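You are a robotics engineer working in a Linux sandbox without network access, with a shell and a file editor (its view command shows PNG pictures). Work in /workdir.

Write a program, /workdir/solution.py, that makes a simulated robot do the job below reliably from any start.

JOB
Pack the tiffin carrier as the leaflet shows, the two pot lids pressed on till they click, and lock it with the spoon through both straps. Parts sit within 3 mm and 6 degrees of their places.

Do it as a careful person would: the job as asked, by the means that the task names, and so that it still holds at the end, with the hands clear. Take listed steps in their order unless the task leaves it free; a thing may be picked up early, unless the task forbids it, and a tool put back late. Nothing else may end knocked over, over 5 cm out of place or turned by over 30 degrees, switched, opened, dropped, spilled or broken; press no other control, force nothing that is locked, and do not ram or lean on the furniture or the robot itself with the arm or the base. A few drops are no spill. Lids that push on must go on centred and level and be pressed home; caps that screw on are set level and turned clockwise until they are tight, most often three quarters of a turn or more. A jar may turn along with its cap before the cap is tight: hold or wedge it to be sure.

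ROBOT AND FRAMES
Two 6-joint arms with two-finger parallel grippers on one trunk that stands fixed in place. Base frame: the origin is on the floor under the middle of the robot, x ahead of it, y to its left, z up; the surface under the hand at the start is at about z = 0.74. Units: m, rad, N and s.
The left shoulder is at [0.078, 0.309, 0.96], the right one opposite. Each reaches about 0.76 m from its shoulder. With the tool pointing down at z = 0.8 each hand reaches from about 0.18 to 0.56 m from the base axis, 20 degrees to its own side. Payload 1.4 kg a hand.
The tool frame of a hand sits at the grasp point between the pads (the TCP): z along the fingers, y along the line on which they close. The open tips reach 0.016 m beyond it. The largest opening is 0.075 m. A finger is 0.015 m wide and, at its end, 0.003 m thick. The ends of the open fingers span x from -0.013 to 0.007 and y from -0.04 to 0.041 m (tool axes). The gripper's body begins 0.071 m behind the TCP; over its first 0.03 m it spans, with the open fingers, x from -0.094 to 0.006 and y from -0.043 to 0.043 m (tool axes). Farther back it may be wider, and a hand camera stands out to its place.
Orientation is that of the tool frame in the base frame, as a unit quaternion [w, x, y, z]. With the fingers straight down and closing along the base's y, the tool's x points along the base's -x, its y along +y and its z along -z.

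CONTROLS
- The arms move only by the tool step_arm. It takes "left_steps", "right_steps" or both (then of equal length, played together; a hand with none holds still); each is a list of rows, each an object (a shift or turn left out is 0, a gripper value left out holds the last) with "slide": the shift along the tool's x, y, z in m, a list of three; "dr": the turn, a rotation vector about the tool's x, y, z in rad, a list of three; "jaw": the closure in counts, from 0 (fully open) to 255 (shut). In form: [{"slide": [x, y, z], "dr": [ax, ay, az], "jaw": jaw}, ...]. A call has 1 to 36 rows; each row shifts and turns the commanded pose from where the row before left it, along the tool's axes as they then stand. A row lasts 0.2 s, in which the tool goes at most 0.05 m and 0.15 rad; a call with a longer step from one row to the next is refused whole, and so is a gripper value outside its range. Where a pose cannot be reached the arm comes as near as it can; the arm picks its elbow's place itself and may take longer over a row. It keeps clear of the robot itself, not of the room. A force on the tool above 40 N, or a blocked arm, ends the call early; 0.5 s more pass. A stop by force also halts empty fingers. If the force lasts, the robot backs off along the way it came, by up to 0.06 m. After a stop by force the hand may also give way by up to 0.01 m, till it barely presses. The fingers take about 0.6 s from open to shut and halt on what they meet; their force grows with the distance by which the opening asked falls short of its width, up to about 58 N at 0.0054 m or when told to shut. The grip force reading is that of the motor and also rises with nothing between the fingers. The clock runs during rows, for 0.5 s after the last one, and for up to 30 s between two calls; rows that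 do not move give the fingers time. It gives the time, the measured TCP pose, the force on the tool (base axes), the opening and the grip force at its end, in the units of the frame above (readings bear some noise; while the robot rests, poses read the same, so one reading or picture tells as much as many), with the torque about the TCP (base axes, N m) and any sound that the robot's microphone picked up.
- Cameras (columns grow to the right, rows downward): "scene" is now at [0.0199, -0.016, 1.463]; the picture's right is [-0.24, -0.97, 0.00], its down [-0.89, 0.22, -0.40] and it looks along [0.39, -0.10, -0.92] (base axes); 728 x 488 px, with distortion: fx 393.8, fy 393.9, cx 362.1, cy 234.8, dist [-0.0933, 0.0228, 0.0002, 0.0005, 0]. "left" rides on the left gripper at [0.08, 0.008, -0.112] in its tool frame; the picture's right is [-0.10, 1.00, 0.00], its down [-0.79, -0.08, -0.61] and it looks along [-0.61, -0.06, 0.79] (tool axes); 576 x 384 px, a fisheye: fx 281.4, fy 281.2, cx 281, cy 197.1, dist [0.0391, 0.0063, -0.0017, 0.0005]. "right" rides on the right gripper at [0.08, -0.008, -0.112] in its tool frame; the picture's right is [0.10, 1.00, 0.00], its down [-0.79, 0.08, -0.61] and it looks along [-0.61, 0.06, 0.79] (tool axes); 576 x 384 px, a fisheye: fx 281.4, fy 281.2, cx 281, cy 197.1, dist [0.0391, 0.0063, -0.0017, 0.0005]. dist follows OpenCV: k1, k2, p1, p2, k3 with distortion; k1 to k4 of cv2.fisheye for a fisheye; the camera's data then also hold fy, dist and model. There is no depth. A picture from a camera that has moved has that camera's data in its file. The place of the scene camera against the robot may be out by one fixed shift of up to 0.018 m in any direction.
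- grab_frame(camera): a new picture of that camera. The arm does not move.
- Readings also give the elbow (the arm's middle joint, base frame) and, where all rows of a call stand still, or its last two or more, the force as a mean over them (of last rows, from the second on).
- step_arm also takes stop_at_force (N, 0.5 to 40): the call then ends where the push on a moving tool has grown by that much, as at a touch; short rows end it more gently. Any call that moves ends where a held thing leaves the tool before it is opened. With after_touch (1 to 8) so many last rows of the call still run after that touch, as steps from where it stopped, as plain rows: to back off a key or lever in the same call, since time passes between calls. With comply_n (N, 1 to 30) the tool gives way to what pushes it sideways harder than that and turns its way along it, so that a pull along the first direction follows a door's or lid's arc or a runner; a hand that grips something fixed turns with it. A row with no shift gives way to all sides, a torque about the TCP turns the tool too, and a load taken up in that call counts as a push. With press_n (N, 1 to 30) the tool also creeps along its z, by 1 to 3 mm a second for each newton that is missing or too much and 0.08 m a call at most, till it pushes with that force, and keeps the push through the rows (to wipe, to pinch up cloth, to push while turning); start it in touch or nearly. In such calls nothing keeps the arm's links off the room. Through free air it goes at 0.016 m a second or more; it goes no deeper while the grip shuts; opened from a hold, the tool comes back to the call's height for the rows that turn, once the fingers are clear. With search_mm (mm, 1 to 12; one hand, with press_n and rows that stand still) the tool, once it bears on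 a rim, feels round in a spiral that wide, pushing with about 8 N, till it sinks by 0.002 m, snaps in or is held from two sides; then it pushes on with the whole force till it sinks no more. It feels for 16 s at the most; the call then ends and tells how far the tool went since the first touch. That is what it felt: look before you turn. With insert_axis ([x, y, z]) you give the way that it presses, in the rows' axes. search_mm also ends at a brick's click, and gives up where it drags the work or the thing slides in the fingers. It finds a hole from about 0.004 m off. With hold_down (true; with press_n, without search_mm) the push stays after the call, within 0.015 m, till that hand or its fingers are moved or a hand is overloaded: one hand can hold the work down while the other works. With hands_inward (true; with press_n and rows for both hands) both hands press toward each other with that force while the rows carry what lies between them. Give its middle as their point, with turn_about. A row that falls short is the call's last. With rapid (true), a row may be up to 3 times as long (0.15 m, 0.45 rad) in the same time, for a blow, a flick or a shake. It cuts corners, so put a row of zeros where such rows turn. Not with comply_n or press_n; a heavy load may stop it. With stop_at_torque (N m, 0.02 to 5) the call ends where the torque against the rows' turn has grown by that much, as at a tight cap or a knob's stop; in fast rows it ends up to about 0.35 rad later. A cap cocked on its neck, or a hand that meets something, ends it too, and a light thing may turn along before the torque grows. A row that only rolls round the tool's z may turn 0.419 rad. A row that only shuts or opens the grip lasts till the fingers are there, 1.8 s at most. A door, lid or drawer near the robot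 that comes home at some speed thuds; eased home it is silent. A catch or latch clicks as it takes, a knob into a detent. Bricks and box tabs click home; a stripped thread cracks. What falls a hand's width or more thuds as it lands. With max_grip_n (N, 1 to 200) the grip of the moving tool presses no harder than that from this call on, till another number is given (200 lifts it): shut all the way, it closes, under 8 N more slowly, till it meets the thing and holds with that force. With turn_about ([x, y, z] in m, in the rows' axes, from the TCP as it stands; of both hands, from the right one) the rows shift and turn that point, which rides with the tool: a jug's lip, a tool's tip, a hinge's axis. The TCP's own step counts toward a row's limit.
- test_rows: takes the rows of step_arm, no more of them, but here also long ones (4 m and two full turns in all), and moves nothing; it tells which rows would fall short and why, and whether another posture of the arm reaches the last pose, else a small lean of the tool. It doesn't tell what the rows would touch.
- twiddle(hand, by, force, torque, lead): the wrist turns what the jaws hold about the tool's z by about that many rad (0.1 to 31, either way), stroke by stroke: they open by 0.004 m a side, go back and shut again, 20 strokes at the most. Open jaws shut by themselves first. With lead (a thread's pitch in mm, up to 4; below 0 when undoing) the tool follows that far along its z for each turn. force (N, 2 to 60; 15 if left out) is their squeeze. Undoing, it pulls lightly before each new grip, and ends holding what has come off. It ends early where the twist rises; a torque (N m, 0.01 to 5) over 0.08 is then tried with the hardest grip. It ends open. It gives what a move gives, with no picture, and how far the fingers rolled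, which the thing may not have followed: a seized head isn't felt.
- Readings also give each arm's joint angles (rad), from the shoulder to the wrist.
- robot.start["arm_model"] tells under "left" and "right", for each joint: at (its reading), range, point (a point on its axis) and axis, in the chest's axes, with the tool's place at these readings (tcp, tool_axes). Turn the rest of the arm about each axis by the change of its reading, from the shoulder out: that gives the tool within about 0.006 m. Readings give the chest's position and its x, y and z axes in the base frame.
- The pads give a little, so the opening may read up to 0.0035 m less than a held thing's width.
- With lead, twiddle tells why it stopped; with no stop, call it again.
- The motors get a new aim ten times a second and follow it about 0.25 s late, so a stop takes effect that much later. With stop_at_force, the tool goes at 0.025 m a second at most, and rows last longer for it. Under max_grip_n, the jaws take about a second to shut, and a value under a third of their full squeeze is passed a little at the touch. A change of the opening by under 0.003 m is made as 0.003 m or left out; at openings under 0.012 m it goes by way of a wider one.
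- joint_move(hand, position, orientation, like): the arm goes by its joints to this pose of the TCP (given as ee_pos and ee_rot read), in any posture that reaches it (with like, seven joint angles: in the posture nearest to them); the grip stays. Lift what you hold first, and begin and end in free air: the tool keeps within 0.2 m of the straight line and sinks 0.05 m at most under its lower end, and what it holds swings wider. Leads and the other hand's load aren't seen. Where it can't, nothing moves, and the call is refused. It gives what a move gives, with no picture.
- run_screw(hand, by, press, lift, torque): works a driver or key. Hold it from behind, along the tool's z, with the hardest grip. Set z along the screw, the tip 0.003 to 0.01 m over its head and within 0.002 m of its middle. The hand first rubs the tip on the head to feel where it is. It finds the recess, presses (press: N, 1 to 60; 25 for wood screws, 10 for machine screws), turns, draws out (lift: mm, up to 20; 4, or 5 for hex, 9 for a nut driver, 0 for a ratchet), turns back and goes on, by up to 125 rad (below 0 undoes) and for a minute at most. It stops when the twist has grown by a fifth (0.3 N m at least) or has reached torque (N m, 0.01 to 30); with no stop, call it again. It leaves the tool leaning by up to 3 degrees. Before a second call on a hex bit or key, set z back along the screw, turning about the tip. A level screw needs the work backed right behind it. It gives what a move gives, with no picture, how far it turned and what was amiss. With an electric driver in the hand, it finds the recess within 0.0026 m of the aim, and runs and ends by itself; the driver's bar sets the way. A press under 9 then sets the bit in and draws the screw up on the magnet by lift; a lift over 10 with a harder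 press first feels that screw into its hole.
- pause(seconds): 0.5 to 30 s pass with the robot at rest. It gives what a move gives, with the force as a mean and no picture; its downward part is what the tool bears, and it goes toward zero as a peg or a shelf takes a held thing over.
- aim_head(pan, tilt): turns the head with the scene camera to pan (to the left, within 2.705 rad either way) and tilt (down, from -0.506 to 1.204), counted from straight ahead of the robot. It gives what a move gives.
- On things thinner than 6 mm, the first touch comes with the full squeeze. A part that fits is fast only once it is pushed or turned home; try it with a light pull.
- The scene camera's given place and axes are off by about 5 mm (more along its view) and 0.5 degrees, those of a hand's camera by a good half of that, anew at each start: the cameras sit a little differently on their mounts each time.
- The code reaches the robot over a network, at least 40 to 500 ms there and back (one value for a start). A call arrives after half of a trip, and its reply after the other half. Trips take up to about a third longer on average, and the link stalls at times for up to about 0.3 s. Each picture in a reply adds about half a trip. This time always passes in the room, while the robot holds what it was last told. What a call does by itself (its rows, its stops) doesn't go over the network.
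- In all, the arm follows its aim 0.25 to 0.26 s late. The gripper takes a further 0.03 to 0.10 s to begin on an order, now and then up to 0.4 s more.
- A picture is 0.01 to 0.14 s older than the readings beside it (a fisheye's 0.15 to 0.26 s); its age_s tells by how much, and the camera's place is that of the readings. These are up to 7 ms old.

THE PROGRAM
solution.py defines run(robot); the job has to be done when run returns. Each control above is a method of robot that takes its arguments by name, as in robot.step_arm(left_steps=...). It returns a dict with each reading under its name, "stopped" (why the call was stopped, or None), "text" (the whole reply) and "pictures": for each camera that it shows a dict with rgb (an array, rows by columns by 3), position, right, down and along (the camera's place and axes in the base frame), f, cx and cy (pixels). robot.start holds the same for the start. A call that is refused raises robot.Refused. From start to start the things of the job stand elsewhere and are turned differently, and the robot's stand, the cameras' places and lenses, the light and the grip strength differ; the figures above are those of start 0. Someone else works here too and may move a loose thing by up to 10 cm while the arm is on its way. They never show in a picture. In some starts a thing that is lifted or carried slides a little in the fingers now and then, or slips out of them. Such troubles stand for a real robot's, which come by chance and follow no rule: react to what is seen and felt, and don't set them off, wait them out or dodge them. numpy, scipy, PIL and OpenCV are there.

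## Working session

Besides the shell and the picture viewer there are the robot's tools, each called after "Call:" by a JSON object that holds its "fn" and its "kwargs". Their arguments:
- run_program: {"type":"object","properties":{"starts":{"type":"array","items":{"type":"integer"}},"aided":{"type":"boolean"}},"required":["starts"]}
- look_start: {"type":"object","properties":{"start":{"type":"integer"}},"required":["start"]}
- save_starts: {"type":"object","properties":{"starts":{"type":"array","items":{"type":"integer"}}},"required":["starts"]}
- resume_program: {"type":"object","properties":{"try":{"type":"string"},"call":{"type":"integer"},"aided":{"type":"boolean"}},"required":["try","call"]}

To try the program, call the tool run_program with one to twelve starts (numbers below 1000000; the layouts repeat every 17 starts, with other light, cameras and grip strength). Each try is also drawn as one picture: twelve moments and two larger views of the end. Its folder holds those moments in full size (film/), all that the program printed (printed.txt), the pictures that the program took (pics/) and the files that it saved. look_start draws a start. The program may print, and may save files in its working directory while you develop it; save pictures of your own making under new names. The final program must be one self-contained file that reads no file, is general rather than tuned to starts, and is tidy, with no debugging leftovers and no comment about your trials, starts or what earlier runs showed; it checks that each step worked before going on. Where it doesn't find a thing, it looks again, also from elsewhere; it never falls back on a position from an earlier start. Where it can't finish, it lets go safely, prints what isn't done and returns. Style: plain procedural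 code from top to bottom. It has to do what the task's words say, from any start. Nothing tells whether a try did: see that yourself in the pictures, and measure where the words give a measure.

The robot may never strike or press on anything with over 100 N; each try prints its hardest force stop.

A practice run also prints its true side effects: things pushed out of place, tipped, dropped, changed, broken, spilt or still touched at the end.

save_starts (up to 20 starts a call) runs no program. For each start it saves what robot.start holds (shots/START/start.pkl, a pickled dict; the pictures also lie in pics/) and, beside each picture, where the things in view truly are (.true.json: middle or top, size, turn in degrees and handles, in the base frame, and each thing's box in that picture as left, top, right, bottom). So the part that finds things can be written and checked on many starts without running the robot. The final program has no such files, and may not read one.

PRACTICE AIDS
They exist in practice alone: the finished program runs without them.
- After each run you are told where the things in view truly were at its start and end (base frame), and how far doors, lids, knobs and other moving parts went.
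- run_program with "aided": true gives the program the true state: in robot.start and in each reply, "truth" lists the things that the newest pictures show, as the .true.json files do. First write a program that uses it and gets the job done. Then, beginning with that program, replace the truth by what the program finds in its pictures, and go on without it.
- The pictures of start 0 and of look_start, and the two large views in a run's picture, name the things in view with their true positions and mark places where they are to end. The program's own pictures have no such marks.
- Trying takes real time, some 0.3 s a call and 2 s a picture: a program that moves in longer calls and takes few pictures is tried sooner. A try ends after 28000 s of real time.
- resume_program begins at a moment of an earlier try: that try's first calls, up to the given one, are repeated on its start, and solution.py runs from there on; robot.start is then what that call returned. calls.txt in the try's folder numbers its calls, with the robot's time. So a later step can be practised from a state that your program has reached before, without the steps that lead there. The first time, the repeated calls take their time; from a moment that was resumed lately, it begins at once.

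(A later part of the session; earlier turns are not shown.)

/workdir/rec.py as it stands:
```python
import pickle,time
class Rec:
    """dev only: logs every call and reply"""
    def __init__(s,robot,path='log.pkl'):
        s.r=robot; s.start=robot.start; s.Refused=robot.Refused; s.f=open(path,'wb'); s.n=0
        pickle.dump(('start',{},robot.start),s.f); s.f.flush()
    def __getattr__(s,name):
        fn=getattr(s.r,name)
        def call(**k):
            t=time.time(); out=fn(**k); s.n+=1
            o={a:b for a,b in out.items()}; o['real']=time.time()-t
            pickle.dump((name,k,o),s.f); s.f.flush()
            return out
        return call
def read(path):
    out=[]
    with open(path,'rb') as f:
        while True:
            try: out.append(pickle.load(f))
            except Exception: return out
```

```bash
cd /workdir && cat src/p4_plan.py src/p5_move.py
```

```text
# ---------------------------------------------------------------- room to move
# Paths are arrays of joint readings. A cargo is a part's name with its pose in the hand.

FAR = 0.06
LEVERS = np.array([0.45, 0.45, 0.4, 0.22, 0.17, 0.1])
STAND_FRONT, STAND_TOP = 0.135, 0.89
room = dict(clutter=np.zeros((0, 4)))


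def balls(points, radius=0.0):
    return np.column_stack([points, np.broadcast_to(radius, len(points))])


def arm_balls(hand, q):
    frames = true_links(hand, q)
    starts, ends, radii = arm_rods(hand, frames)
    along = starts + np.linspace(0, 1, 7)[:, None, None] * (ends - starts)
    fingers = [apply(frames[6] @ shift(y=aside), piece['corners']) for piece, aside in hand_pieces(arms[hand]['width'])]
    return np.vstack([balls(along.reshape(-1, 3), np.tile(radii, 7) + 0.01), balls(np.vstack(fingers), 0.02)])


def surroundings(without=()):
    """Balls (x, y, z, radius) that stand for all things in the room but the arms and the named parts."""
    neck = balls(block_points((-20,), (0,), np.arange(900, 1500, 50)), 0.075)
    parts = [balls(apply(pose_of(name), SHAPES[name]['points'])) for name in things if name not in without]
    return np.vstack([room['clutter'], neck] + parts)


def clearance(hand, path, width, others, cargo=None, ground=True):
    """How near the arm, the hand and its cargo come to anything, at each point of a path."""
    frames = true_links(hand, path)
    starts, ends, radii = arm_rods(hand, frames)
    corners = np.vstack([piece['corners'] + (0, aside, 0) for piece, aside in hand_pieces(width)])
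    body = apply(frames[6], corners)
    gap = np.minimum(FAR, np.maximum(body[..., 0] - STAND_FRONT, body[..., 2] - STAND_TOP).min(1))
    for end in (starts[:, 1:], ends[:, 1:]):
        above = np.minimum(end[..., 2] - TABLE, np.maximum(end[..., 0] - STAND_FRONT, end[..., 2] - STAND_TOP))
        gap = np.minimum(gap, (above - radii[1:]).min(1))
    if ground:
        gap = np.minimum(gap, body[..., 2].min(1) - TABLE)
    foot = starts[:, :1] - (0, 0, 0.07)
    outer = np.concatenate([body, ends[:, -1:]], 1)
    own = rod_distance(outer, np.concatenate([foot, starts[:, :1]], 1), np.concatenate([starts[:, :1], ends[:, :1]], 1))
    gap = np.minimum(gap, own.min((1, 2)) - 0.075)
    for i in range(len(radii)):
        span = np.vstack([starts[:, i], ends[:, i]])
        reach = (radii[i] + FAR + others[:, 3])[:, None]
        near = others[((others[:, :3] > span.min(0) - reach) & (others[:, :3] < span.max(0) + reach)).all(1)]
        if len(near):
            distance = rod_distance(near[:, :3], starts[:, i:i + 1], ends[:, i:i + 1])[..., 0]
            gap = np.minimum(gap, (distance - near[:, 3]).min(1) - radii[i])
    local = apply(inverse(frames[6]), others[:, :3])
    local[..., 1] = np.abs(local[..., 1])
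    at, which = np.nonzero((np.abs(local - (-0.045, 0, -0.034)) - others[:, 3:] < np.array([52, 65, 50]) * MM + FAR).all(-1))
    near = local[at, which]
    inside = [((near - (0, aside, 0)) @ piece['planes'][:, :3].T + piece['planes'][:, 3]).max(1)
              for piece, aside in [(PALM, 0)] + [(piece, width / 2) for piece in FINGERS[1]]]
    np.minimum.at(gap, at, np.min(inside, 0) - others[which, 3])
    if cargo:
        shape, T = SHAPES[cargo[0]], frames[6] @ cargo[1]
        local = apply(inverse(T), others[:, :3]) / MM
        local[..., 0] = np.maximum(np.abs(local[..., 0]) - shape['radius'] + shape['girth'], 0)
        aside = np.linalg.norm(local[..., :2], axis=-1) - shape['girth']
        beyond = np.maximum(aside, np.abs(local[..., 2] - shape['height'] / 2) - shape['height'] / 2) * MM
        front = np.maximum(T[:, 0, 3] - shape['radius'] * MM - STAND_FRONT, T[:, 2, 3] - STAND_TOP)
        own = rod_distance(T[:, None, :3, 3], starts[:, :1], ends[:, :1])[:, 0, 0] - shape['radius'] * MM - 0.06
        gap = np.min([gap, (beyond - others[:, 3]).min(1), front, own, T[:, 2, 3] - TABLE], 0)
    return gap


def straight(hand, poses, step=0.008):
    """The path along straight lines through the given poses of the tool."""
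    way = [poses[0]]
    for a, b in zip(poses, poses[1:]):
        motion = to_six(inverse(a) @ b)
        count = int(max(np.linalg.norm(motion[:3]), 0.2 * np.linalg.norm(motion[3:])) / step) + 1
        way += [a @ to_pose(motion * (i + 1) / count) for i in range(count)]
    return readings_for(hand, np.array(way))


def levelled(hand, path, cargo):
    if cargo is None:
        return path
    T = true_links(hand, path)[6] @ cargo[1]
    return readings_for(hand, shift(*T[:, :3, 3].T) @ turn('z', heading(T)) @ inverse(cargo[1]))


def travel(a, b):
    return np.linalg.norm((a - b) * LEVERS, axis=-1)


def blend(hand, a, b, cargo):
    """From one posture to another by the joints, with the cargo kept level on the way."""
    share = np.linspace(0, 1, int(travel(a, b) / 0.015) + 3)[:, None]
    path = levelled(hand, a + share * (b - a), cargo)
    return path + (1 - share) * (a - path[0]) + share * (b - path[-1])


def route(hand, start, goal, width, cargo=None):
    """A free path between two postures: the shortest over waypoints above them and strewn between."""
    others = np.vstack([surroundings(cargo[:1] if cargo else ()), arm_balls(OTHER[hand], arms[OTHER[hand]]['q'])])
    nodes = ends = np.array([start, goal])
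    tight = clearance(hand, ends, width, others, cargo)
    tools = true_links(hand, ends)[6]

    def slack(path, margin):
        away = np.linalg.norm(true_links(hand, path)[6][:, None, :3, 3] - tools[:, :3, 3], axis=-1)
        wanted = np.minimum(margin, (tight - 0.003 + 8 * margin * np.maximum(away - 0.015, 0)).min(1))
        return np.minimum(0.2 * (joint_room(path) - min(0.03, joint_room(ends).min() - 0.01)),
                          clearance(hand, path, width, others, cargo) - wanted)

    for count, margin in ((30, 0.024), (120, 0.022), (200, 0.016), (200, 0.01)):
        rise = np.repeat(np.arange(0.03, 0.3, 0.03), 2)
        above = readings_for(hand, shift(z=rise) @ np.tile(tools, (len(rise) // 2, 1, 1)))
        between = start + rng.uniform(-0.1, 1.1, (count, 6)).mean(1, keepdims=True) * (goal - start)
        between = np.where(rng.random((count, 1)) < 0.5, between, ends[rng.integers(2, size=count)])
        offsets = rng.normal((-0.03, 0, 0.08), (0.06, 0.06, 0.09), (count, 3))
        strewn = readings_for(hand, shift(*offsets.T) @ true_links(hand, between + rng.normal(0, 0.15, (count, 6)))[6])
        fresh = levelled(hand, np.vstack([above, strewn]), cargo)
        nodes = np.vstack([nodes, fresh[slack(fresh, margin) > 0]])
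        cost, legs, scaled = travel(nodes[:, None], nodes) + 0.03, {}, nodes * LEVERS
        for _ in range(30 + count // 2):
            before = dijkstra(cost, indices=0, return_predecessors=True)[1]
            if before[1] < 0:
                break
            chain = [1]
            while chain[0] != 0:
                chain.insert(0, before[chain[0]])
            for i, j in zip(chain, chain[1:]):
                if (i, j) not in legs:
                    legs[i, j] = blend(hand, nodes[i], nodes[j], cargo)
                    free = slack(legs[i, j], margin)
                    if free.min() < 0 or np.abs(np.diff(legs[i, j], axis=0)).max() > 0.35:
                        worst = scaled[i] + np.argmin(free) / (len(free) - 1) * (scaled[j] - scaled[i])
                        cost[rod_distance(worst[None], scaled[:, None], scaled[None])[:, 0] < -1.5 * free.min()] = np.inf
                        cost[i, j] = cost[j, i] = np.inf
                        break
            else:
                return np.vstack([start[None]] + [legs[pair][1:] for pair in zip(chain, chain[1:])])
    raise Trouble(f'no free way for the {hand} hand')


# ---------------------------------------------------------------- where to take hold

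def grasps(name):
    """Poses of the tool on a part, with their cost: the camera sees best with little lean."""
    shape = SHAPES[name]
    around, yaw, roll, lean = grid(shape.get('around', (0,)), shape.get('facings', (0,)), shape.get('rolls', (0,)),
                                   range(-32, 57, 8))
    poses = (turn('z', around * DEG) @ shift(*np.array(shape['hold']) * MM) @ turn('x', roll * DEG)
             @ pointing(yaw * DEG, lean * DEG) @ inverse(PINCH))
    return poses, (np.maximum(0, lean - 12) / 18) ** 2 + (np.minimum(0, lean) / 25) ** 2 + (roll / 20) ** 2 + (around / 90) ** 2


def likenesses(name):
    """The turns about its axis that leave a part looking the same."""
    return turn('z', np.arange(0, 2 * np.pi - 0.01, SHAPES[name].get('period', 10 * DEG)))


def opening(name):
    return min(0.075, (SHAPES[name]['thickness'] + 2 * SHAPES[name]['spare']) * MM)


def strain(path):
    """The cost of postures near the ends of the joints' travel or with a nearly straight elbow."""
    return (np.maximum(0, 1 - joint_room(path) / 0.3) ** 2 + np.maximum(0, 1 - (path[..., 2] - CRANK) / 0.7) ** 2
            + 0.05 * path[..., 5] ** 2)


def options(name, poses, hands=HANDS):
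    """The least cost of leading a part through poses, by hand, grasp and likeness of the part."""
    tools, own = grasps(name)
    ways = poses @ likenesses(name)[:, None]
    least = np.full((2, len(tools), len(ways)), np.inf)
    for hand in hands:
        keys = readings_for(hand, ways @ tools[:, None, None])
        least[HANDS.index(hand)] = np.where(joint_room(keys).min(-1) > 0.06, strain(keys).max(-1) + own[:, None] / 2, np.inf)
    return dict(name=name, ways=ways, tools=tools, least=least, known={}, others=surroundings((name,)))


def full_cost(option, key):
    """The cost of a hand and grasp with regard to what stands around, and the part's last pose."""
    if key not in option['known']:
        hand, grasp, width = HANDS[key[0]], option['tools'][key[1]], opening(option['name'])
        costs, best = option['least'][key], (np.inf, None)
        for i in np.argsort(costs):
            if costs[i] >= best[0]:
                break
            way = option['ways'][i]
            keys = readings_for(hand, way @ grasp)
            own = balls(apply(way[-1], SHAPES[option['name']]['points']))
            gap = min(clearance(hand, keys, width, option['others'], ground=False).min(),
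                      0.006 + clearance(hand, keys[-1:], width, own, ground=False)[0])
            if gap > 0.002:
                path = straight(hand, way @ grasp, 0.015)
                gap = min(gap, clearance(hand, path, width, option['others'], ground=False).min())
                cost = costs[i] + 3 * max(0, 1 - gap / 0.014) ** 2
                if gap > 0.002 and cost < best[0] and np.abs(np.diff(path, axis=0)).max() < 0.3:
                    best = (cost, way[-1])
        option['known'][key] = best
    return option['known'][key]


def pair_bounds(first, last):
    return first['least'].min(-1) + last['least'].min(-1)


def best_leg(first, last, limit=np.inf):
    """The cheapest hand and grasp that serve at both ends of a leg."""
    bounds, best = pair_bounds(first, last), dict(cost=limit)
    for key in zip(*np.unravel_index(np.argsort(bounds, None), bounds.shape)):
        if bounds[key] >= best['cost']:
            break
        cost, end = full_cost(last, key)
        if cost < best['cost'] and cost + full_cost(first, key)[0] < best['cost']:
            best = dict(cost=cost + full_cost(first, key)[0], hand=HANDS[key[0]], grasp=last['tools'][key[1]],
                        start=full_cost(first, key)[1], end=end)
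    return best if 'hand' in best else dict(cost=np.inf)


def free_spots(name, near, count, reserved=()):
    """Places on the table with room for a part, the nearest to a point first."""
    spots = np.column_stack(grid(np.arange(0.2, 0.6, 0.01), np.arange(-0.6, 0.4, 0.01)))
    others = np.vstack([surroundings((name,)), *reserved])
    gap = (cdist(spots, others[:, :2]) - others[:, 3]).min(1)
    gap = np.minimum(gap, spots[:, 0] - STAND_FRONT) - SHAPES[name]['radius'] * MM
    costs = np.where(gap > 0.01, np.linalg.norm(spots - near, axis=1) + 2 * np.maximum(0, 0.03 - gap), np.inf)
    chosen = []
    while len(chosen) < count and costs.min() < np.inf:
        chosen.append(spots[np.argmin(costs)])
        costs[np.linalg.norm(spots - chosen[-1], axis=1) < 0.04] = np.inf
    return chosen


# ---------------------------------------------------------------- moving the arms
# A joint trails its aim by its friction and gives way to loads; the aims sent make up for both.

STIFFNESS = np.array([80, 80, 80, 10, 10, 10])
FRICTION = np.array([4, 4, 4, 6, 6, 5]) * 1e-3
JITTER = np.array([2.2, 3, 3, 2.5, 2.2, 2.2]) * 1e-3
PARKED = {hand: joints_for(hand, shift(0.1, 0.56 * side, 1.06) @ pointing(1.35 * side, 0.3)) for hand, side in SIDE.items()}
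SUBSETS = np.array(list(itertools.product((0, 1), repeat=6)))


def read_arms(reply):
    """Takes the joints' readings, made finer by the reading of the tool's position."""
    for hand, arm in arms.items():
        q = np.delete(reply[hand + '_joint angles'], 2)
        frames = links(hand, q)
        tool = frames[6][:3, 3]
        J = adjoint(shift(*-tool))[:3] @ joint_twists(hand, frames).T
        q = q + J.T @ np.linalg.solve(J @ J.T + 0.01 * np.eye(3), reply[hand + '_ee_pos'] - tool)
        loosen_play(hand, q - arm.get('q', q))
        arm.update(q=q, width=reply[hand + '_gripper_width'])


def begin_arms(robot):
    for hand in SIDE:
        arms[hand] = dict(load=np.zeros(3), load_at=np.zeros(3), bias=np.zeros(6), gap=0.075)
    read_arms(robot.start)
    for hand in SIDE:
        take_aim(robot, hand)


def take_aim(robot, hand):
    """Sets the arm's aim to where it stands, so that the aim is known."""
    arm = arms[hand]
    aim = aims_for(hand, arm['q'], np.zeros(6), arm['load'])
    T = links(hand, aim)[6]
    arm.update(aim=aim, way=np.zeros(6))
    read_arms(robot.joint_move(hand=hand, position=T[:3, 3].tolist(),
                               orientation=np.roll(Rotation.from_matrix(T[:3, :3]).as_quat(), 1).tolist()))


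def aims_for(hand, q, way, load):
    """The aims at which joints that move the given way (1, -1 or 0) come to rest at q under a load."""
    arm, frames = arms[hand], links(hand, q)
    twists = joint_twists(hand, frames)
    borne = torques(twists, apply(frames[6], arm['load_at'][None])[..., 0, :], load)
    friction = FRICTION + 0.09 * np.abs(borne + own_weight(frames, twists)) / STIFFNESS
    return np.clip(q + arm['bias'] + way * friction - borne / STIFFNESS, LOWEST + 0.002, HIGHEST - 0.002)


def paced(path, speed):
    """A path as rows of 0.2 s that speed up and slow down smoothly."""
    along = np.r_[0, np.cumsum(np.maximum(travel(path[1:], path[:-1]), 0.2 * np.abs(np.diff(path, axis=0)).max(1)))]
    count = int(along[-1] / (0.2 * speed) + 0.7) + 1
    pace = np.minimum(np.minimum(np.arange(1, count + 3), np.arange(count + 2, 0, -1)), 3) if count > 1 else np.ones(1)
    marks = along[-1] * np.cumsum(pace) / pace.sum()
    return np.column_stack([np.interp(marks, along, joint) for joint in path.T])


def rows_to(hand, aims):
    """The rows that lead from the present aim through the given ones."""
    rows, T = [], links(hand, arms[hand]['aim'])[6]
    for goal in links(hand, aims)[6]:
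        step = to_six(inverse(T) @ goal)
        for left in range(int(max(np.linalg.norm(step[:3]) / 0.048, np.linalg.norm(step[3:]) / 0.145)) + 1, 0, -1):
            step = to_six(inverse(T) @ goal) / left
            rows.append(dict(slide=step[:3].tolist(), dr=step[3:].tolist()))
            T = T @ to_pose(step)
    arms[hand]['aim'] = aims[-1]
    return rows + [{}, {}]


def send(robot, hand, rows, **options):
    """Plays rows and notes any click; a stop by force ends the step."""
    for first in range(0, len(rows), 36):
        reply = robot.step_arm(**{hand + '_steps': rows[first:first + 36]}, **options)
        read_arms(reply)
        arms[hand]['clicked'] = arms[hand].get('clicked') or 'click' in reply['text']
        if reply['stopped']:
            take_aim(robot, hand)
            raise Trouble(f'the {hand} hand was stopped: {reply["stopped"]}')
    return reply


def learn_bias(hand, wanted, moved):
    """Joints that fell short of where they were sent, or went beyond it, will do much the same next time."""
    arm = arms[hand]
    short = wanted - arm['q']
    unhindered = np.abs(short).max() < 0.018
    arm['bias'] = np.clip(0.92 * arm['bias'] + 0.55 * unhindered * moved * np.clip(short, -0.008, 0.008), -0.012, 0.012)


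def jaw_for(gap):
    return int(np.clip(round(255 - gap / 0.075 * 247), 0, 255)) if gap < 0.075 else 0


def drive(robot, hand, path, speed=0.2, load=None, gap=None):
    """Follows a path, while the load borne and the fingers' opening go over to new values."""
    arm, free = arms[hand], load is None
    goals = paced(np.vstack([arm['q'], path]), speed)
    load = arm['load'] if free else np.array(load, float)
    if len(goals) < 4 and np.linalg.norm(load - arm['load']) > 1:
        goals = np.vstack([goals, goals[[-1, -1, -1]]])
    loads = arm['load'] + np.linspace(0, 1, len(goals) + 1)[1:, None] * (load - arm['load'])
    ways, last = [np.zeros(6)], arm['q']
    for q in goals:
        moving = np.abs(q - last) > 0.0012
        ways.append(np.where(moving, np.sign(q - last), ways[-1]))
        last = np.where(moving, q, last)
    rows = rows_to(hand, aims_for(hand, goals, np.array(ways[1:]), loads))
    if gap is not None and gap != arm['gap']:
        rows[0] = dict(rows[0], jaw=jaw_for(gap))
        arm['gap'] = gap
    arm.update(load=load, wanted=goals[-1])
    send(robot, hand, rows)
    learn_bias(hand, goals[-1], free * 0.6 * np.abs(ways[-1]))


def nudge(robot, hand, step, free=True):
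    """A small step of some joints; the others get their aims set so that they stay where they are."""
    arm = arms[hand]
    wanted = arm['wanted'] = arm['q'] + step
    aim = aims_for(hand, wanted, np.sign(step), arm['load'])
    send(robot, hand, rows_to(hand, aim[None]))
    learn_bias(hand, wanted, free * np.abs(np.sign(step)))


def best_step(hand, nose, goal, tolerance):
    """The joint step that best brings a pose on the hand to a goal; every joint moved adds its jitter."""
    frames = true_links(hand, arms[hand]['q'])
    miss = to_six(inverse(goal) @ frames[6] @ nose) / tolerance
    J = adjoint(inverse(goal)) @ joint_twists(hand, frames).T / tolerance[:, None] * SUBSETS[:, None]
    steps = np.linalg.solve(np.swapaxes(J, 1, 2) @ J + 100 * np.eye(6), (-miss @ J)[..., None])
    costs = ((miss + (J @ steps)[..., 0]) ** 2).sum(1) + 0.5 * ((J * JITTER) ** 2).sum((1, 2))
    return steps[np.argmin(costs), :, 0] * (np.abs(miss).max() > 1)


def settle(robot, hand, nose, goal, tolerance, tries=4):
    """Nudges until the readings put a pose on the hand at its goal; tells whether it was there already."""
    for count in range(tries):
        step = best_step(hand, nose, goal, tolerance)
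        if not step.any():
            return count == 0
        nudge(robot, hand, step)
    return False


def fingers(robot, hand, gap, **options):
    arms[hand]['gap'] = gap
    send(robot, hand, [dict(jaw=jaw_for(gap)), {}, {}], **options)


def cargo_of(hand):
    return next(((name, relative(name, hand)) for name in things if things[name]['carrier'] == hand), None)


def go(robot, hand, goal, gap=None):
    """Takes a free way to a posture."""
    arm, cargo = arms[hand], cargo_of(hand)
    path = route(hand, arm['q'], goal, max(arm['width'], gap or 0), cargo)
    drive(robot, hand, path, 0.12 if cargo else 0.2, gap=gap)


def slide(robot, hand, poses, speed=0.06, load=None):
    """Goes straight through the given poses of the tool."""
    drive(robot, hand, straight(hand, [pose_of(hand), *poses])[1:], speed, load)


def park(robot, hand):
    if travel(arms[hand]['q'], PARKED[hand]) > 0.03:
        go(robot, hand, PARKED[hand], 0.075)


def picture_of(robot, camera):
    return prepare(robot.grab_frame(camera=camera)['pictures'][camera], camera)


def look(robot, camera):
    for name, thing in things.items():
        if thing['carrier'] in SIDE:
            doubt(name, spread(0.5, 0.5, 0.5, 0.5))
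    return study(picture_of(robot, camera))
```

```bash
cd /workdir && cat src/p6_find.py src/p7_work.py; cat devrun.py
```

```text
# ---------------------------------------------------------------- finding the parts

PLAN_X, PLAN_Y = np.arange(0.14, 0.8, 0.002), np.arange(-0.78, 0.62, 0.002)
KINDS = [TIERS, INNER_LIDS] + [(name,) for name in SHAPES if name not in TIERS + INNER_LIDS]


def rough_places(picture, name, count):
    """Where on the table the level outline of a part best fits a picture that is laid flat."""
    shape = SHAPES[name]
    edges = shape['edges'][(shape['edges'][:, 16] > 0) & (shape['edges'][:, 8] == 1)]
    edges = edges[edges[:, 2] == np.median(edges[:, 2])]
    ground = shape.get('raised', 0) * MM + TABLE
    points = np.column_stack(grid(PLAN_X, PLAN_Y, [ground + edges[0, 2]]))
    X = apply(inverse(camera_located(picture)[0]), points)
    uv = project(picture, X).reshape(len(PLAN_X), -1, 2)
    flat = cv2.GaussianBlur(sample(picture['image'], uv) @ edges[0, 12:15].astype(np.float32), (0, 0), 0.8)
    slope = np.stack(np.gradient(flat), -1)
    slope *= ((sample(picture['clear'], uv) > 0) & (X[:, 2] > 0).reshape(flat.shape))[..., None]
    slope /= np.linalg.norm(slope, axis=-1, keepdims=True) + 4
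    half = shape['radius'] // 2 + 2
    slope = cv2.copyMakeBorder(slope, half, half, half, half, cv2.BORDER_CONSTANT)
    yaws = np.arange(0, shape['period'], 3 * DEG) if shape['girth'] < shape['radius'] / 2 else [0]
    best, best_yaw = np.full(flat.shape, -np.inf), np.zeros(flat.shape)
    for yaw in yaws:
        turned, stencil = moved(edges, turn('z', yaw)), np.zeros((2 * half + 1, 2 * half + 1, 2), np.float32)
        np.add.at(stencil, tuple((turned[:, :2] / 0.002 + half).round().astype(int).T), -turned[:, 9:11])
        score = cv2.matchTemplate(slope, stencil, cv2.TM_CCORR) / len(edges)
        best, best_yaw = np.maximum(best, score), np.where(score > best, yaw, best_yaw)
    places = []
    while len(places) < count and best.max() > 0.15:
        i, j = np.unravel_index(np.argmax(best), best.shape)
        places.append(shift(PLAN_X[i], PLAN_Y[j], ground) @ turn('z', best_yaw[i, j]))
        best[max(0, i - 10):i + 11, max(0, j - 10):j + 11] = 0
    return places


def sighting(picture, name, place, in_view):
    """The fit of a part from a rough place, with the best of all its headings."""
    shape, sigma = SHAPES[name], spread(3, 0.2, 0.1, 2)
    sigma[2] += 0.3 * np.sqrt(np.diag(belief['P'])[AT['scene']][2]) * (picture['camera'] == 'scene')
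    fit = refit(picture, name, place, sigma, in_view)
    if 'period' in shape and fit['found']:
        headings = fit['place'] @ turn('z', np.arange(0, 2 * np.pi, DEG))
        fit = max((refit(picture, name, guess, sigma, in_view) for guess in likeliest(picture, name, headings, shape['edges'], 3)),
                  key=lambda other: other['found'])
    return fit


# ---------------------------------------------------------------- the parts' ways into the carrier
# A stop on a part's way: the thing it is reckoned from, the place on that and the tolerance (mm).
# The last stop is where the part is to stay. Tiers and the top lid enter between the straps from
# the side, so that they cannot catch on the straps' tips.

def stop(reference, place, tolerance):
    return dict(reference=reference, pose=shift(*np.array(place) * MM), tolerance=np.array(tolerance) * MM)


def straight_down(reference, heights, y=0):
    """From a loose stop to a fine one just above an opening, and on into it."""
    tolerances = [(2.5, 2.5, 4), (0.8, 0.8, 1.5)] + [(2, 2, 3)] * (len(heights) - 2)
    return [stop(reference, (0, y, z), tolerance) for z, tolerance in zip(heights, tolerances)]


def tier_way(below):
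    z = 3.5 if below == 'frame' else 46
    return [stop('frame', (0, 58, 200), (3, 6, 4)), stop('frame', (0, 24, 198.5), (1.5, 3, 1.5)),
            stop('frame', (0, 0, 198.5), (2.5, 2, 3)), stop('frame', (0, 0, 180), (3, 3, 5)),
            stop(below, (0, 0, z + 8.5), (0.7, 0.7, 2)), stop(below, (0, 0, z), (2, 2, 2))]


def inner_lid_way(tier):
    return [stop('frame', (0, 0, 238), (3, 3, 4))] + straight_down(tier, (0, 55, 44, 27.8))[1:]


WAYS = {'rice tier': tier_way('frame'), 'inner lid 1': inner_lid_way('rice tier'),
        'curry tier': tier_way('rice tier'), 'inner lid 2': inner_lid_way('curry tier'),
        'chapati tier': tier_way('curry tier'), 'inner lid 3': inner_lid_way('chapati tier'),
        'empty tier': tier_way('chapati tier'),
        'red pot': straight_down('empty tier', (68, 20, 5), 25.3), 'green pot': straight_down('empty tier', (68, 20, 5), -25.3),
        'red lid': straight_down('red pot', (66, 29, 17)), 'green lid': straight_down('green pot', (66, 29, 17)),
        'top lid': [stop('frame', (0, 55, 204), (1.5, 6, 3)), stop('empty tier', (0, 0, 55), (0.8, 0.8, 1.5)),
                    stop('empty tier', (0, 0, 44.5), (2, 2, 2))],
        'handle': straight_down('frame', (245, 231, 220, 207)),
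        'spoon': [stop('frame', (175, 0, 212), (3, 1.5, 1.5)), stop('frame', (158, 0, 209), (2, 1, 0.8)),
                  stop('frame', (140, 0, 208.5), (3, 1, 1)), stop('frame', (45, 0, 208.5), (3, 1, 1)),
                  stop('frame', (14, 0, 208.5), (1, 2, 2))]}


def rise_of(name):
    """How far above its grasp a hand comes and goes."""
    return max(45, SHAPES[name]['height'] - SHAPES[name]['hold'][2] + 25) * MM


def table_way(name, spot, yaw):
    """The way down onto a spot of the table."""
    T = shift(*spot) @ turn('z', yaw)
    return [dict(stop('table', (0, 0, 0), (4, 4, 4)), pose=shift(z=z) @ T) for z in (rise_of(name), 0)]


def poses_of(way):
    return np.array([pose_of(at['reference']) @ at['pose'] for at in way])


def like(name, T, near):
    """The likeness of a part's pose T whose heading is closest to that of the pose near."""
    angle = heading(inverse(T) @ near)
    return T @ turn('z', angle - wrap(angle, SHAPES[name]['period']) if 'period' in SHAPES[name] else angle)


def goal_at(name, at):
    return like(name, poses_of([at])[0], pose_of(name))


def miss_at(name, at):
    """How far a part is off a stop: its shift and turn in the stop's axes."""
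    goal = poses_of([at])[0]
    return to_six(inverse(goal) @ like(name, pose_of(name), goal))


def plan(name, way):
    """The next leg for a part: along its way or, where no grasp serves well, to a spot between."""
    picks = options(name, shift(z=np.array([rise_of(name), 0])) @ pose_of(name))
    puts = options(name, poses_of(way), HANDS if way[-1]['reference'] == 'table' else ('right',))
    best = dict(best_leg(picks, puts), way=way)
    total, between = best['cost'], []
    if total > DETOUR + picks['least'].min() + puts['least'].min():
        for spot in free_spots(name, HANDOVER, 10):
            for yaw in np.arange(0, SHAPES[name].get('period', 0.1) - 0.01, np.pi / 6):
                down = table_way(name, spot, yaw)
                middle = options(name, poses_of(down))
                between.append((DETOUR + pair_bounds(picks, middle).min() + pair_bounds(middle, puts).min(), middle, down))
    for bound, middle, down in sorted(between, key=lambda entry: entry[0])[:15]:
        if bound < total - 0.5:
            second = best_leg(middle, puts, total - DETOUR)['cost']
            first = best_leg(picks, middle, total - DETOUR - second) if second < np.inf else dict(cost=np.inf)
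            if DETOUR + first['cost'] + second < total:
                best, total = dict(first, way=down), DETOUR + first['cost'] + second
    if total == np.inf:
        raise Trouble(f'no hand can take the {name} to its place')
    return best


DETOUR, HANDOVER = 1.0, (0.33, 0.0)

# ---------------------------------------------------------------- picking up and putting down

def weight_of(name):
    return (0, 0, -9.81 * SHAPES[name]['mass'])


def pick(robot, hand, name, grasp):
    """Takes a part by a grasp (the tool's pose on the part) and lifts it."""
    shape, hold = SHAPES[name], shift(*(grasp @ PINCH)[:3, 3])
    park(robot, OTHER[hand])
    go(robot, hand, readings_for(hand, shift(z=rise_of(name)) @ pose_of(name) @ grasp), opening(name))
    look(robot, hand)
    for rise, tolerance in ((rise_of(name) - 0.023, spread(2.5, 4, 2, 2)), (0, spread(1.8, 1.4, 1.5, 1.5))):
        slide(robot, hand, [shift(z=rise) @ pose_of(name) @ grasp])
        look(robot, hand)
        if not settle(robot, hand, inverse(grasp) @ hold, shift(z=rise) @ pose_of(name) @ hold, tolerance, 3):
            look(robot, hand)
    fingers(robot, hand, 0, max_grip_n=shape.get('grip', 200))
    set_thing(name, hand, relative(name, hand), spread(2, 1.5, 1.5, 2))
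    arms[hand]['load_at'] = apply(relative(name, hand), UP[None] * 0.3 * shape['height'] * MM)[0]
    look(robot, hand)
    slide(robot, hand, [shift(z=0.008) @ pose_of(hand)], load=weight_of(name))
    slide(robot, hand, [shift(z=0.04) @ pose_of(hand)])
    doubt(name, spread(1.5, 1.5, 2, 1.5))
    look(robot, hand)


def tool_for(hand, name, T):
    """The tool's pose that brings the part in the hand to the pose T."""
    return T @ inverse(relative(name, hand))


def look_inside(robot, hand, way):
    """A look while a part may be touching the carrier and shifting it."""
    if way[-1]['reference'] != 'table':
        doubt('frame', spread(0.6, 0.1, 0.2, 0.6))
    return look(robot, hand)


def align(robot, hand, name, way, at):
    """Nudges and looks in turn till the leading point of the part in the hand is at a stop."""
    nose = shift(SHAPES[name].get('nose', 0) * MM)
    tolerance = np.r_[at['tolerance'], 1 * DEG, 1 * DEG, (15 * at['tolerance'][1] if 'period' in SHAPES[name] else 0.3)]
    for _ in range(4):
        goal = poses_of([at])[0]
        if settle(robot, hand, inverse(pose_of(hand)) @ like(name, pose_of(name), goal) @ nose, goal @ nose, tolerance):
            return
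        look_inside(robot, hand, way)


def lag_at(name, way, index):
    """How far a part is short of a stop, along the way there."""
    ends = poses_of(way[index - 1:index + 1])[:, :3, 3]
    return (ends[1] - pose_of(name)[:3, 3]) @ unit(ends[1] - ends[0])


def lower(robot, hand, name, way):
    """The last step of a way, made by the joints that disturb its line least; tells whether the part got there."""
    for beyond in (0.002, 0.003):
        goal = shift(z=-beyond) @ goal_at(name, way[-1])
        tolerance = np.r_[spread(0.5, 2.5, 1.5, 0)[:5], 2 * DEG if 'period' in SHAPES[name] else 0.3]
        nudge(robot, hand, best_step(hand, relative(name, hand), goal, tolerance), free=False)
        look_inside(robot, hand, way)
        note('down', name, way[-1])
        if lag_at(name, way, len(way) - 1) < 0.0018:
            return True
    return False


def follow(robot, hand, name, way):
    """Leads a part from stop to stop up to the last but one; where it is held up, it goes back and tries again."""
    index, setbacks = 0, 0
    while True:
        note('arrive', name, way[index])
        align(robot, hand, name, way, way[index])
        note('aligned', name, way[index])
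        if index == len(way) - 2:
            return
        index += 1
        slide(robot, hand, [tool_for(hand, name, goal_at(name, way[index]))])
        look_inside(robot, hand, way)
        if lag_at(name, way, index) > 0.007:
            note('BLOCKED', name, way[index])
            setbacks, index = setbacks + 1, index - 1
            slide(robot, hand, [tool_for(hand, name, goal_at(name, way[index]))])
            look_inside(robot, hand, way)
            if setbacks > 2:
                raise Trouble(f'the {name} is held up on its way')


TAPS = [(0, 0), (1.3, 0), (0, -1.3), (-1.3, 0), (0, 1.3), (1.8, -1.8), (1.8, 1.8), (-1.8, 1.8), (-1.8, -1.8), (0, 0)]


def put(robot, hand, name, way, end):
    """Takes the part in the hand along its way; end is the likeness in which it is to arrive."""
    go(robot, hand, readings_for(hand, tool_for(hand, name, like(name, poses_of(way)[0], end))))
    look_inside(robot, hand, way)
    follow(robot, hand, name, way)
    checkpoint(robot, name + ' hover')
    if 'pot' in way[-1]['reference']:
        return press(robot, hand, name, way)
    for aside in np.array(TAPS) * MM:
        tap = [dict(at, pose=at['pose'] @ shift(*aside)) for at in way[-2:]]
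        align(robot, hand, name, tap, tap[0])
        note('aligned', name, way[-2])
        if lower(robot, hand, name, tap):
            return
        slide(robot, hand, [shift(z=0.006) @ pose_of(hand)])
        look_inside(robot, hand, way)
    raise Trouble(f'the {name} does not go in')


def press(robot, hand, name, way):
    at = way[-1]
    arms[hand]['clicked'] = False
    lower(robot, hand, name, way)
    for force in (6, 12, 18, 24, 30):
        if arms[hand]['clicked']:
            break
        drive(robot, hand, arms[hand]['q'][None], 0.02, (0, 0, force))
        look_inside(robot, hand, way)
        note(f'press {force}', name, at)


def let_go(robot, hand, name, way):
    at = way[-1]
    if np.abs(arms[hand]['load']).max() > 1.5:
        drive(robot, hand, arms[hand]['q'][None], load=(0, 0, 0))
    arms[hand]['load'] = np.zeros(3)
    fingers(robot, hand, opening(name))
    set_thing(name, at['reference'], like(name, relative(name, at['reference']), at['pose']), spread(1.5, 1.5, 1.2, 1.5))
    above = max(rise_of(name), -np.diff(poses_of(way)[[0, -1], 2, 3])[0])
    for up in (0.025, above - 0.025):
        slide(robot, hand, [shift(z=up) @ pose_of(hand)], 0.08)
        look_inside(robot, hand, way)
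        note('left', name, at)
    for flat in ('frame', name):
        if things[flat]['carrier'] == 'table':
            lay_flat(flat)


def bring(robot, name, way):
    """Takes a part along a way, by way of the table where it has to change grasps."""
    leg = {}
    while leg.get('way') is not way:
        leg = plan(name, way)
        hand = leg['hand']
        print('=====', name, hand, round(leg['cost'], 1), 'lean %.0f' % (tilt(leg['grasp'] @ DOWN) / DEG), leg['grasp'][:3, 3] / MM,
              'direct' if leg['way'] is way else 'between', leg['end'][:2, 3] / MM)
        set_turned(name, inverse(pose_of(name)) @ leg['start'])
        try:
            pick(robot, hand, name, leg['grasp'])
            print('  in hand', to_six(leg['grasp'] @ relative(name, hand)) * (1e3, 1e3, 1e3, 57, 57, 57))
            put(robot, hand, name, leg['way'], leg['end'])
        except Trouble as trouble:
            print('TROUBLE', trouble)
            if 'left the tool' not in str(trouble):
                raise
            T = upright(relative(name, 'table'))
            T[2, 3] = 0
            set_thing(name, 'table', T, spread(8, 0.2, 0.1, 8))
            arms[hand]['load'] = np.zeros(3)
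            fingers(robot, hand, 0.075)
            slide(robot, hand, [shift(z=0.03) @ pose_of(hand)])
            look(robot, hand)
            leg = {}
            continue
        let_go(robot, hand, name, leg['way'])
        if name == 'spoon' and leg['way'] is not way:
            SHAPES[name]['raised'] = 0
        checkpoint(robot, name + (' done' if leg['way'] is way else ' between'))


# ---------------------------------------------------------------- the job

def site_frame(robot):
    """Stands the frame where the right hand works best: its straps nearly in line with that arm."""
    reach, angle = grid(np.arange(0.335, 0.4, 0.005), np.arange(0, 56, 1) * DEG)
    spots = SHOULDER['right'][:2, 3] + reach[:, None] * np.c_[np.cos(angle), np.sin(angle)]
    gaps = {name: cdist(spots, apply(pose_of(name), SHAPES[name]['points'])[:, :2]).min(1) - 0.062 for name in things if name != 'frame'}
    fixed = (cdist(spots, room['clutter'][:, :2]) - room['clutter'][:, 3]).min(1) - 0.062
    costs = ((reach - 0.36) / 0.035) ** 2 + (angle - 0.5) ** 2 + 30 * np.maximum(0, 1 - fixed / 0.1)
    for name, gap in gaps.items():
        costs += np.where(gap < 0.012, 30 if name == 'spoon' else 2.5, np.maximum(0, 1.5 - gap / 0.016))
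    best = np.argmin(costs)
    for name, gap in gaps.items():
        if gap[best] < 0.012:
            T = pose_of(name)
            spot = free_spots(name, T[:2, 3], 1, [(*spots[best], TABLE, 0.075)])[0]
            bring(robot, name, table_way(name, spot, heading(T)))
    bring(robot, 'frame', table_way('frame', spots[best], angle[best] - 168 * DEG))


def cover(name):
    """Parts that the newest one hides are no longer looked for."""
    order = list(WAYS)
    if name in TIERS[1:] or name == 'top lid':
        for earlier in order[:order.index(name)]:
            things[earlier]['covered'] = True


def note(*a):
    pass


def checkpoint(*a):
    pass
"""dev only: logging, overlays, truth initialisation, checkpoints"""
import sys,os,time,pickle,glob,json,traceback
sys.path.insert(0,'/workdir'); sys.path.insert(0,'/workdir/tools')
os.environ['OMP_NUM_THREADS']='1'; os.environ['OPENBLAS_NUM_THREADS']='1'
import numpy as np, cv2
cv2.setNumThreads(1)
import core as C
from core import *
from dev import draw,label,layout,truth_list,NAMES
from rec import Rec
np.set_printoptions(precision=1,suppress=True,linewidth=200)
U=np.r_[[1e3]*3,[1/DEG]*3]
N={'pic':0}
def fm(v,d=1): return '['+' '.join(f'{x:.{d}f}' for x in v)+']'
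def hook(robot,overlay=True,first=0):
    R=Rec(robot); R.n=first; st=C.study; sd=C.send
    os.makedirs('ov',exist_ok=True); SF=open('states.pkl','wb')
    def study(p,*a,**k):
        before=pickle.dumps((dict(belief,P=belief['P'].astype(np.float32)),arms,things))
        v=st(p,*a,**k); N['pic']+=1
        pickle.dump((R.n,p['camera'],before,{n:(f['pose'],f['good'],f['share'],things[n]['carrier']) for n,f in v.items()}),SF); SF.flush()
        print(f"   p[{R.n}] {p['camera']}",' '.join(f"{a[:3]}{a[-1]}{'' if f['good'] else '!'}:{f['share']:.2f}/{f['surprise']:.0f}" for a,f in v.items() if not f['good'] or f['surprise']>8 or things[a]['carrier']!='table' or a=='frame'),flush=True)
        if overlay: cv2.imwrite(f"ov/{R.n:04d}{p['camera'][0]}.jpg",label(draw(p,v,1.5),f"{p['camera']} call {R.n}"),[cv2.IMWRITE_JPEG_QUALITY,85])
        return v
    def send(robot,hand,rows,**k):
        r=sd(robot,hand,rows,**k); a=arms[hand]
        txt=r['text']; snd=[l for l in txt.split('\n') if 'sound' in l.lower() or 'hear' in l.lower() or 'short' in l.lower() or 'click' in l.lower()]
        print(f"   m[{R.n}] t={r['t']:.0f} {hand[0]} rows {len(rows)} miss {fm((a['q']-a.get('wanted',a['q']))*1e3,0)} bias {fm(a['bias']*1e3,0)} w {a['width']*1e3:.1f} F {fm(r[hand+'_force'])}",*snd,flush=True)
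        return r
    def note(tag,name,at):
        print(f"  {tag}[{R.n}] {name} @{at['reference'][:5]} {at['pose'][0,3]*1e3:.0f},{at['pose'][2,3]*1e3:.0f}: {fm(miss_at(name,at)*U)} +-{fm(uncertainty(name,at['reference'])[:5]*U[:5])}",flush=True)
    def checkpoint(robot,name): save(R,name.replace(' ','_'))
    C.study=study; C.send=send; C.note=note; C.checkpoint=checkpoint
    return R
def which_layout(robot):
    p=np.array(robot.start['right_ee_pos']+robot.start['left_ee_pos'])
    return int(np.argmin([np.abs(p-np.array(o['right_ee_pos']+o['left_ee_pos'])).sum() for o in (pickle.load(open(f'/workdir/shots/{s}/start.pkl','rb')) for s in range(17))]))
def save(R,name):
    pickle.dump((belief,arms,things,room),open(f'ck_{R.n}.pkl','wb')); print(f' == checkpoint {name} at call {R.n}')
def load(path):
    for d,s in zip((belief,arms,things,room),pickle.load(open(path,'rb'))): d.clear(); d.update(s)
def six(T): return to_six(T)*U
def truth_init(lay):
    items=layout(lay)
    for n,T in truth_list(items).items(): set_thing(n,'table',T,spread(1,0.2,0.1,1 if 'period' in SHAPES[n] else 0.01))
    F=pose_of('frame')
    if np.sin(heading(F)+0.5)>0: set_turned('frame',turn('z',np.pi))
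    cl=[]
    for t in items:
        if NAMES.get(t['name'],t['name']) in SHAPES or t['name'] in ('inner lid','tiffin leaflet','spoon rest') or 'centre' not in t or t['centre'][1]>0.8: continue
        s=np.array(t['size'])/2
        P=np.column_stack(grid(*[np.linspace(-a,a,int(2*a/0.02)+2) for a in s])); cl.append(apply(shift(*t['centre'])@turn('z',t['yaw']*DEG),P))
    far=max(0.63,max(pose_of(n)[0,3]+0.07 for n in things if -0.42<pose_of(n)[1,3]<0.0))
    cl.append(block_points((far*1e3,),np.arange(-430,0,20),np.arange(740,1010,20)))
    room['clutter']=balls(np.vstack(cl),0.005)
def first_survey(robot,start):
    for h,s in SIDE.items():
        p=prepare(start['pictures'][h],h); study_fingers(p); C.study(p)
    for h,s in SIDE.items():
        for y,yaw in ((0.12,-0.7),(0.33,0.3)):
            go(robot,h,readings_for(h,shift(0.3,y*s,1.03)@pointing(yaw*s,0.25))); p=picture_of(robot,h); study_fingers(p); C.study(p)
        park(robot,h)
```

```bash
cd /workdir && cat tools/dev.py tools/d1.py tools/d2.py tools/fake.py tools/ov.py rec.py; ls tools
```

```text
import sys,json,pickle,time,glob
sys.path.insert(0,'/workdir')
import numpy as np, cv2
import core as C
from core import *
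from rec import read
np.set_printoptions(precision=2,suppress=True,linewidth=170)
NAMES={'tiffin frame':'frame','green chutney pot':'green pot','red pickle pot':'red pot','carrying handle':'handle','locking spoon':'spoon','green pot lid':'green lid','red pot lid':'red lid'}
def truth_list(items):
    out={};n=0
    for t in items:
        name=NAMES.get(t['name'],t['name'])
        if name=='inner lid': n+=1; name=f'inner lid {n}'
        if name in SHAPES and 'centre' in t:
            out[name]=shift(t['centre'][0],t['centre'][1],t['foot_top_z'][0]-TABLE)@turn('z',t['yaw']*DEG)
    return out
def layout(start):
    items=[]
    for s in range(start%17,51,17):
        for f in sorted(glob.glob(f'/workdir/shots/{s}/pics/*.true.json'),reverse=True):
            for t in json.load(open(f))['things']:
                if not any(u['name']==t['name'] and np.hypot(u['centre'][0]-t['centre'][0],u['centre'][1]-t['centre'][1])<0.02 for u in items): items.append(t)
    return items
def set_arms(o):
    for h in SIDE:
        q=np.delete(o[h+'_joint angles'],2)
        T=shift(*o[h+'_ee_pos']); w,x,y,z=o[h+'_ee_rot']; T[:3,:3]=Rotation.from_quat([x,y,z,w]).as_matrix()
        if h in arms and 'q' in arms[h] and belief: loosen_play(h,q-arms[h]['q'])
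        arms.setdefault(h,dict(load=np.zeros(3),load_at=np.zeros(3)))
        arms[h].update(q=q,width=o[h+'_gripper_width'])
def draw(pic,verdict,scale=2,allthings=False):
    im=cv2.resize((255*(pic['rgb'][:,:,::-1]/255.)**0.7).astype(np.uint8),None,fx=scale,fy=scale,interpolation=cv2.INTER_CUBIC)
    for name,f in verdict.items():
        uv=project(pic,apply(f['pose'],f['edges'][:,:3]))
        for p,h in zip(uv,f['hits']):
            col=((0,255,0) if h>0.5 else (0,0,255)) if f.get('good',True) else ((255,255,0) if h>0.5 else (255,0,255))
            cv2.circle(im,tuple(((p+0.5)*scale*16-8).round().astype(int)),16,col,-1,cv2.LINE_AA,4)
    if 'clear' in pic:
        m=cv2.resize(pic['clear'],None,fx=scale,fy=scale,interpolation=cv2.INTER_NEAREST); cs,_=cv2.findContours(m,cv2.RETR_LIST,cv2.CHAIN_APPROX_SIMPLE); cv2.drawContours(im,cs,-1,(0,160,255),1)
    return im if pic['camera']=='scene' else im[::-1,::-1].copy()
def sheet(ims,W=1730,f='/workdir/view/a.png'):
    x=y=hh=0; pos=[]
    for im in ims:
        if x+im.shape[1]>W: x=0;y+=hh+2;hh=0
        pos.append((x,y)); x+=im.shape[1]; hh=max(hh,im.shape[0])
    S=np.zeros((y+hh,max(p[0]+im.shape[1] for p,im in zip(pos,ims)),3),np.uint8)
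    for im,(x,y) in zip(ims,pos): S[y:y+im.shape[0],x:x+im.shape[1]]=im
    cv2.imwrite(f,S)
def label(im,s): cv2.putText(im,str(s),(5,16),0,0.55,(0,255,255),1); return im
def states(run):
    d=glob.glob(f'/workdir/runs/{run}*')[0]; L=read(d+'/log.pkl'); S=read(d+'/states.pkl'); first=S[0][0]-1 if L[0][2]['t']>0.5 else 0
    for n,cam,before,res in S:
        o=L[n-first][2] if L[n-first][0]=='grab_frame' else L[0][2]
        if cam in o.get('pictures',{}): yield n,cam,o['pictures'][cam],before,res
def restore(before):
    for d,s in zip((belief,arms,things),pickle.loads(before)): d.clear(); d.update(s)
    belief['P']=belief['P'].astype(float)
"""candidates in saved scene pictures against the truth"""
from dev import *
out=[]
for s in eval(sys.argv[1]):
    st=pickle.load(open(f'/workdir/shots/{s}/start.pkl','rb')); begin_belief(); arms.clear(); set_arms(st)
    tr=truth_list(layout(s)); p=prepare(st['pictures']['scene'],'scene'); p['clear']=open_view(p); iv=blockers('scene'); t0=time.time()
    for kind in KINDS:
        n=kind[0]
        for r,pl in enumerate(rough_places(p,n,len(kind)+5)):
            f=sighting(p,n,pl,iv)
            if not f['found']: continue
            T=f['place']; d={k:np.linalg.norm(T[:2,3]-v[:2,3]) for k,v in tr.items()}; k=min(d,key=d.get)
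            what=k if d[k]<0.035 else '-'
            dy=wrap(heading(T)-heading(tr[k]),SHAPES[n].get('period',1e-9))/DEG
            uv=project(p,apply(f['pose'],np.vstack([ring_points(r_,(28,),5) for r_ in (10,20,30)]))); col=np.median(sample(p['image'],uv[None])[0],0)
            out.append(dict(s=s,kind=n,rank=r,what=what,ok=what in kind,found=f['found'],share=f['share'],n=len(f['edges']),sur=f['surprise'],dy=dy,d=d[k],xy=T[:2,3],col=col,
                            other=f['hits']@(1-f['edges'][:,16])/max(1,(1-f['edges'][:,16]).sum()),rms=np.sqrt((f['residual']**2)@f['hits']/f['hits'].sum())))
    print(s,round(time.time()-t0,1),end='; ',flush=True)
pickle.dump(out,open(sys.argv[2],'wb'))
from dev import *
O=pickle.load(open('/tmp/d0.pkl','rb'))+pickle.load(open('/tmp/d1.pkl','rb'))
q=lambda v:np.percentile(v,[0,10,50,90,100]).round(2) if len(v) else ''
for kind in KINDS:
    A=[o for o in O if o['kind']==kind[0]]; G=[o for o in A if o['ok'] and o['d']<0.028]; B=[o for o in A if not o['ok']]
    print(f"\n{kind[0]} true {len(G)}/{34*len(kind)} share",q([o['share'] for o in G]),'other',q([o['other'] for o in G]),'n',q([o['n'] for o in G]),'dy',q([abs(o['dy']) for o in G]))
    print('   false',' '.join(f"{o['s']}:{o['what'][:4]}:{o['share']:.2f}/{o['other']:.2f}/{o['n']}" for o in sorted(B,key=lambda o:-o['share'])[:9]),end='')
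"""dry run without pictures: checks that the code runs"""
import sys,os,pickle; sys.path.insert(0,'/workdir'); os.makedirs('/tmp/fake',exist_ok=True); os.chdir('/tmp/fake')
import numpy as np
from core import *
class Fake:
    Refused=ValueError
    def __init__(s,n):
        s.start=pickle.load(open(f'/workdir/shots/{n}/start.pkl','rb')); s.o={k:v for k,v in s.start.items() if k!='pictures'}; s.T={}
    def set(s,h,T):
        s.T[h]=T; s.o=dict(s.o); s.o[h+'_joint angles']=list(np.insert(joints_for(h,T),2,0)); s.o['stopped']=None; s.o[h+'_ee_pos']=list(T[:3,3]); return s.o
    def joint_move(s,hand,position,orientation,**k):
        T=shift(*position); T[:3,:3]=Rotation.from_quat(np.roll(orientation,-1)).as_matrix(); return s.set(hand,T)
    def step_arm(s,**k):
        for h in SIDE:
            if h+'_steps' not in k: continue
            T=s.T[h]
            for r in k[h+'_steps']:
                assert np.linalg.norm(r.get('slide',[0]))<=0.05 and np.linalg.norm(r.get('dr',[0]))<=0.15
                T=T@to_pose(r.get('slide',[0,0,0])+r.get('dr',[0,0,0]))
                if 'jaw' in r: s.o[h+'_gripper_width']=0.075*(1-r['jaw']/255)
            s.set(h,T)
        return s.o
    def aim_head(s,**k): return s.o
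    def grab_frame(s,camera): p=dict(s.start['pictures'][camera]); p['rgb']=p['rgb']*0; return dict(pictures={camera:p})
import solution
solution.run(Fake(int(sys.argv[1])))
from dev import *
# ov.py run[_start] calls... : sheet of overlays
run=glob.glob(f'/workdir/runs/{sys.argv[1]}*')[0]; ims=[]; sc=1.0
for a in sys.argv[2:]:
    if a.startswith('x'): sc=float(a[1:]); continue
    for f in sorted(glob.glob(f'{run}/ov/{int(a):04d}*.jpg')): ims.append(cv2.resize(cv2.imread(f),None,fx=sc,fy=sc,interpolation=cv2.INTER_AREA))
sheet(ims)
import pickle,time
class Rec:
    """dev only: logs every call and reply"""
    def __init__(s,robot,path='log.pkl'):
        s.r=robot; s.start=robot.start; s.Refused=robot.Refused; s.f=open(path,'wb'); s.n=0
        pickle.dump(('start',{},robot.start),s.f); s.f.flush()
    def __getattr__(s,name):
        fn=getattr(s.r,name)
        def call(**k):
            t=time.time(); out=fn(**k); s.n+=1
            o={a:b for a,b in out.items()}; o['real']=time.time()-t
            pickle.dump((name,k,o),s.f); s.f.flush()
            return out
        return call
def read(path):
    out=[]
    with open(path,'rb') as f:
        while True:
            try: out.append(pickle.load(f))
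            except Exception: return out
__pycache__
cal0.py
cal1.py
cal12.py
cal2.py
cal3.py
d1.py
d2.py
dev.py
exp_move1.py
exp_servo.py
f1.py
f2.py
f3.py
f4.py
f5.py
f6.py
f7.py
fake.py
fing.py
kin.py
lf.py
lf2.py
m1.py
m2.py
m3.py
mont.py
ov.py
rect.py
rect2.py
rect3.py
replay.py
s1.py
s2.py
s3.py
s4.py
s5.py
servo0.py
t1.py
t2.py
t3.py
t4.py
t5.py
t6.py
tab.py
tab2.py
vis0.py
```

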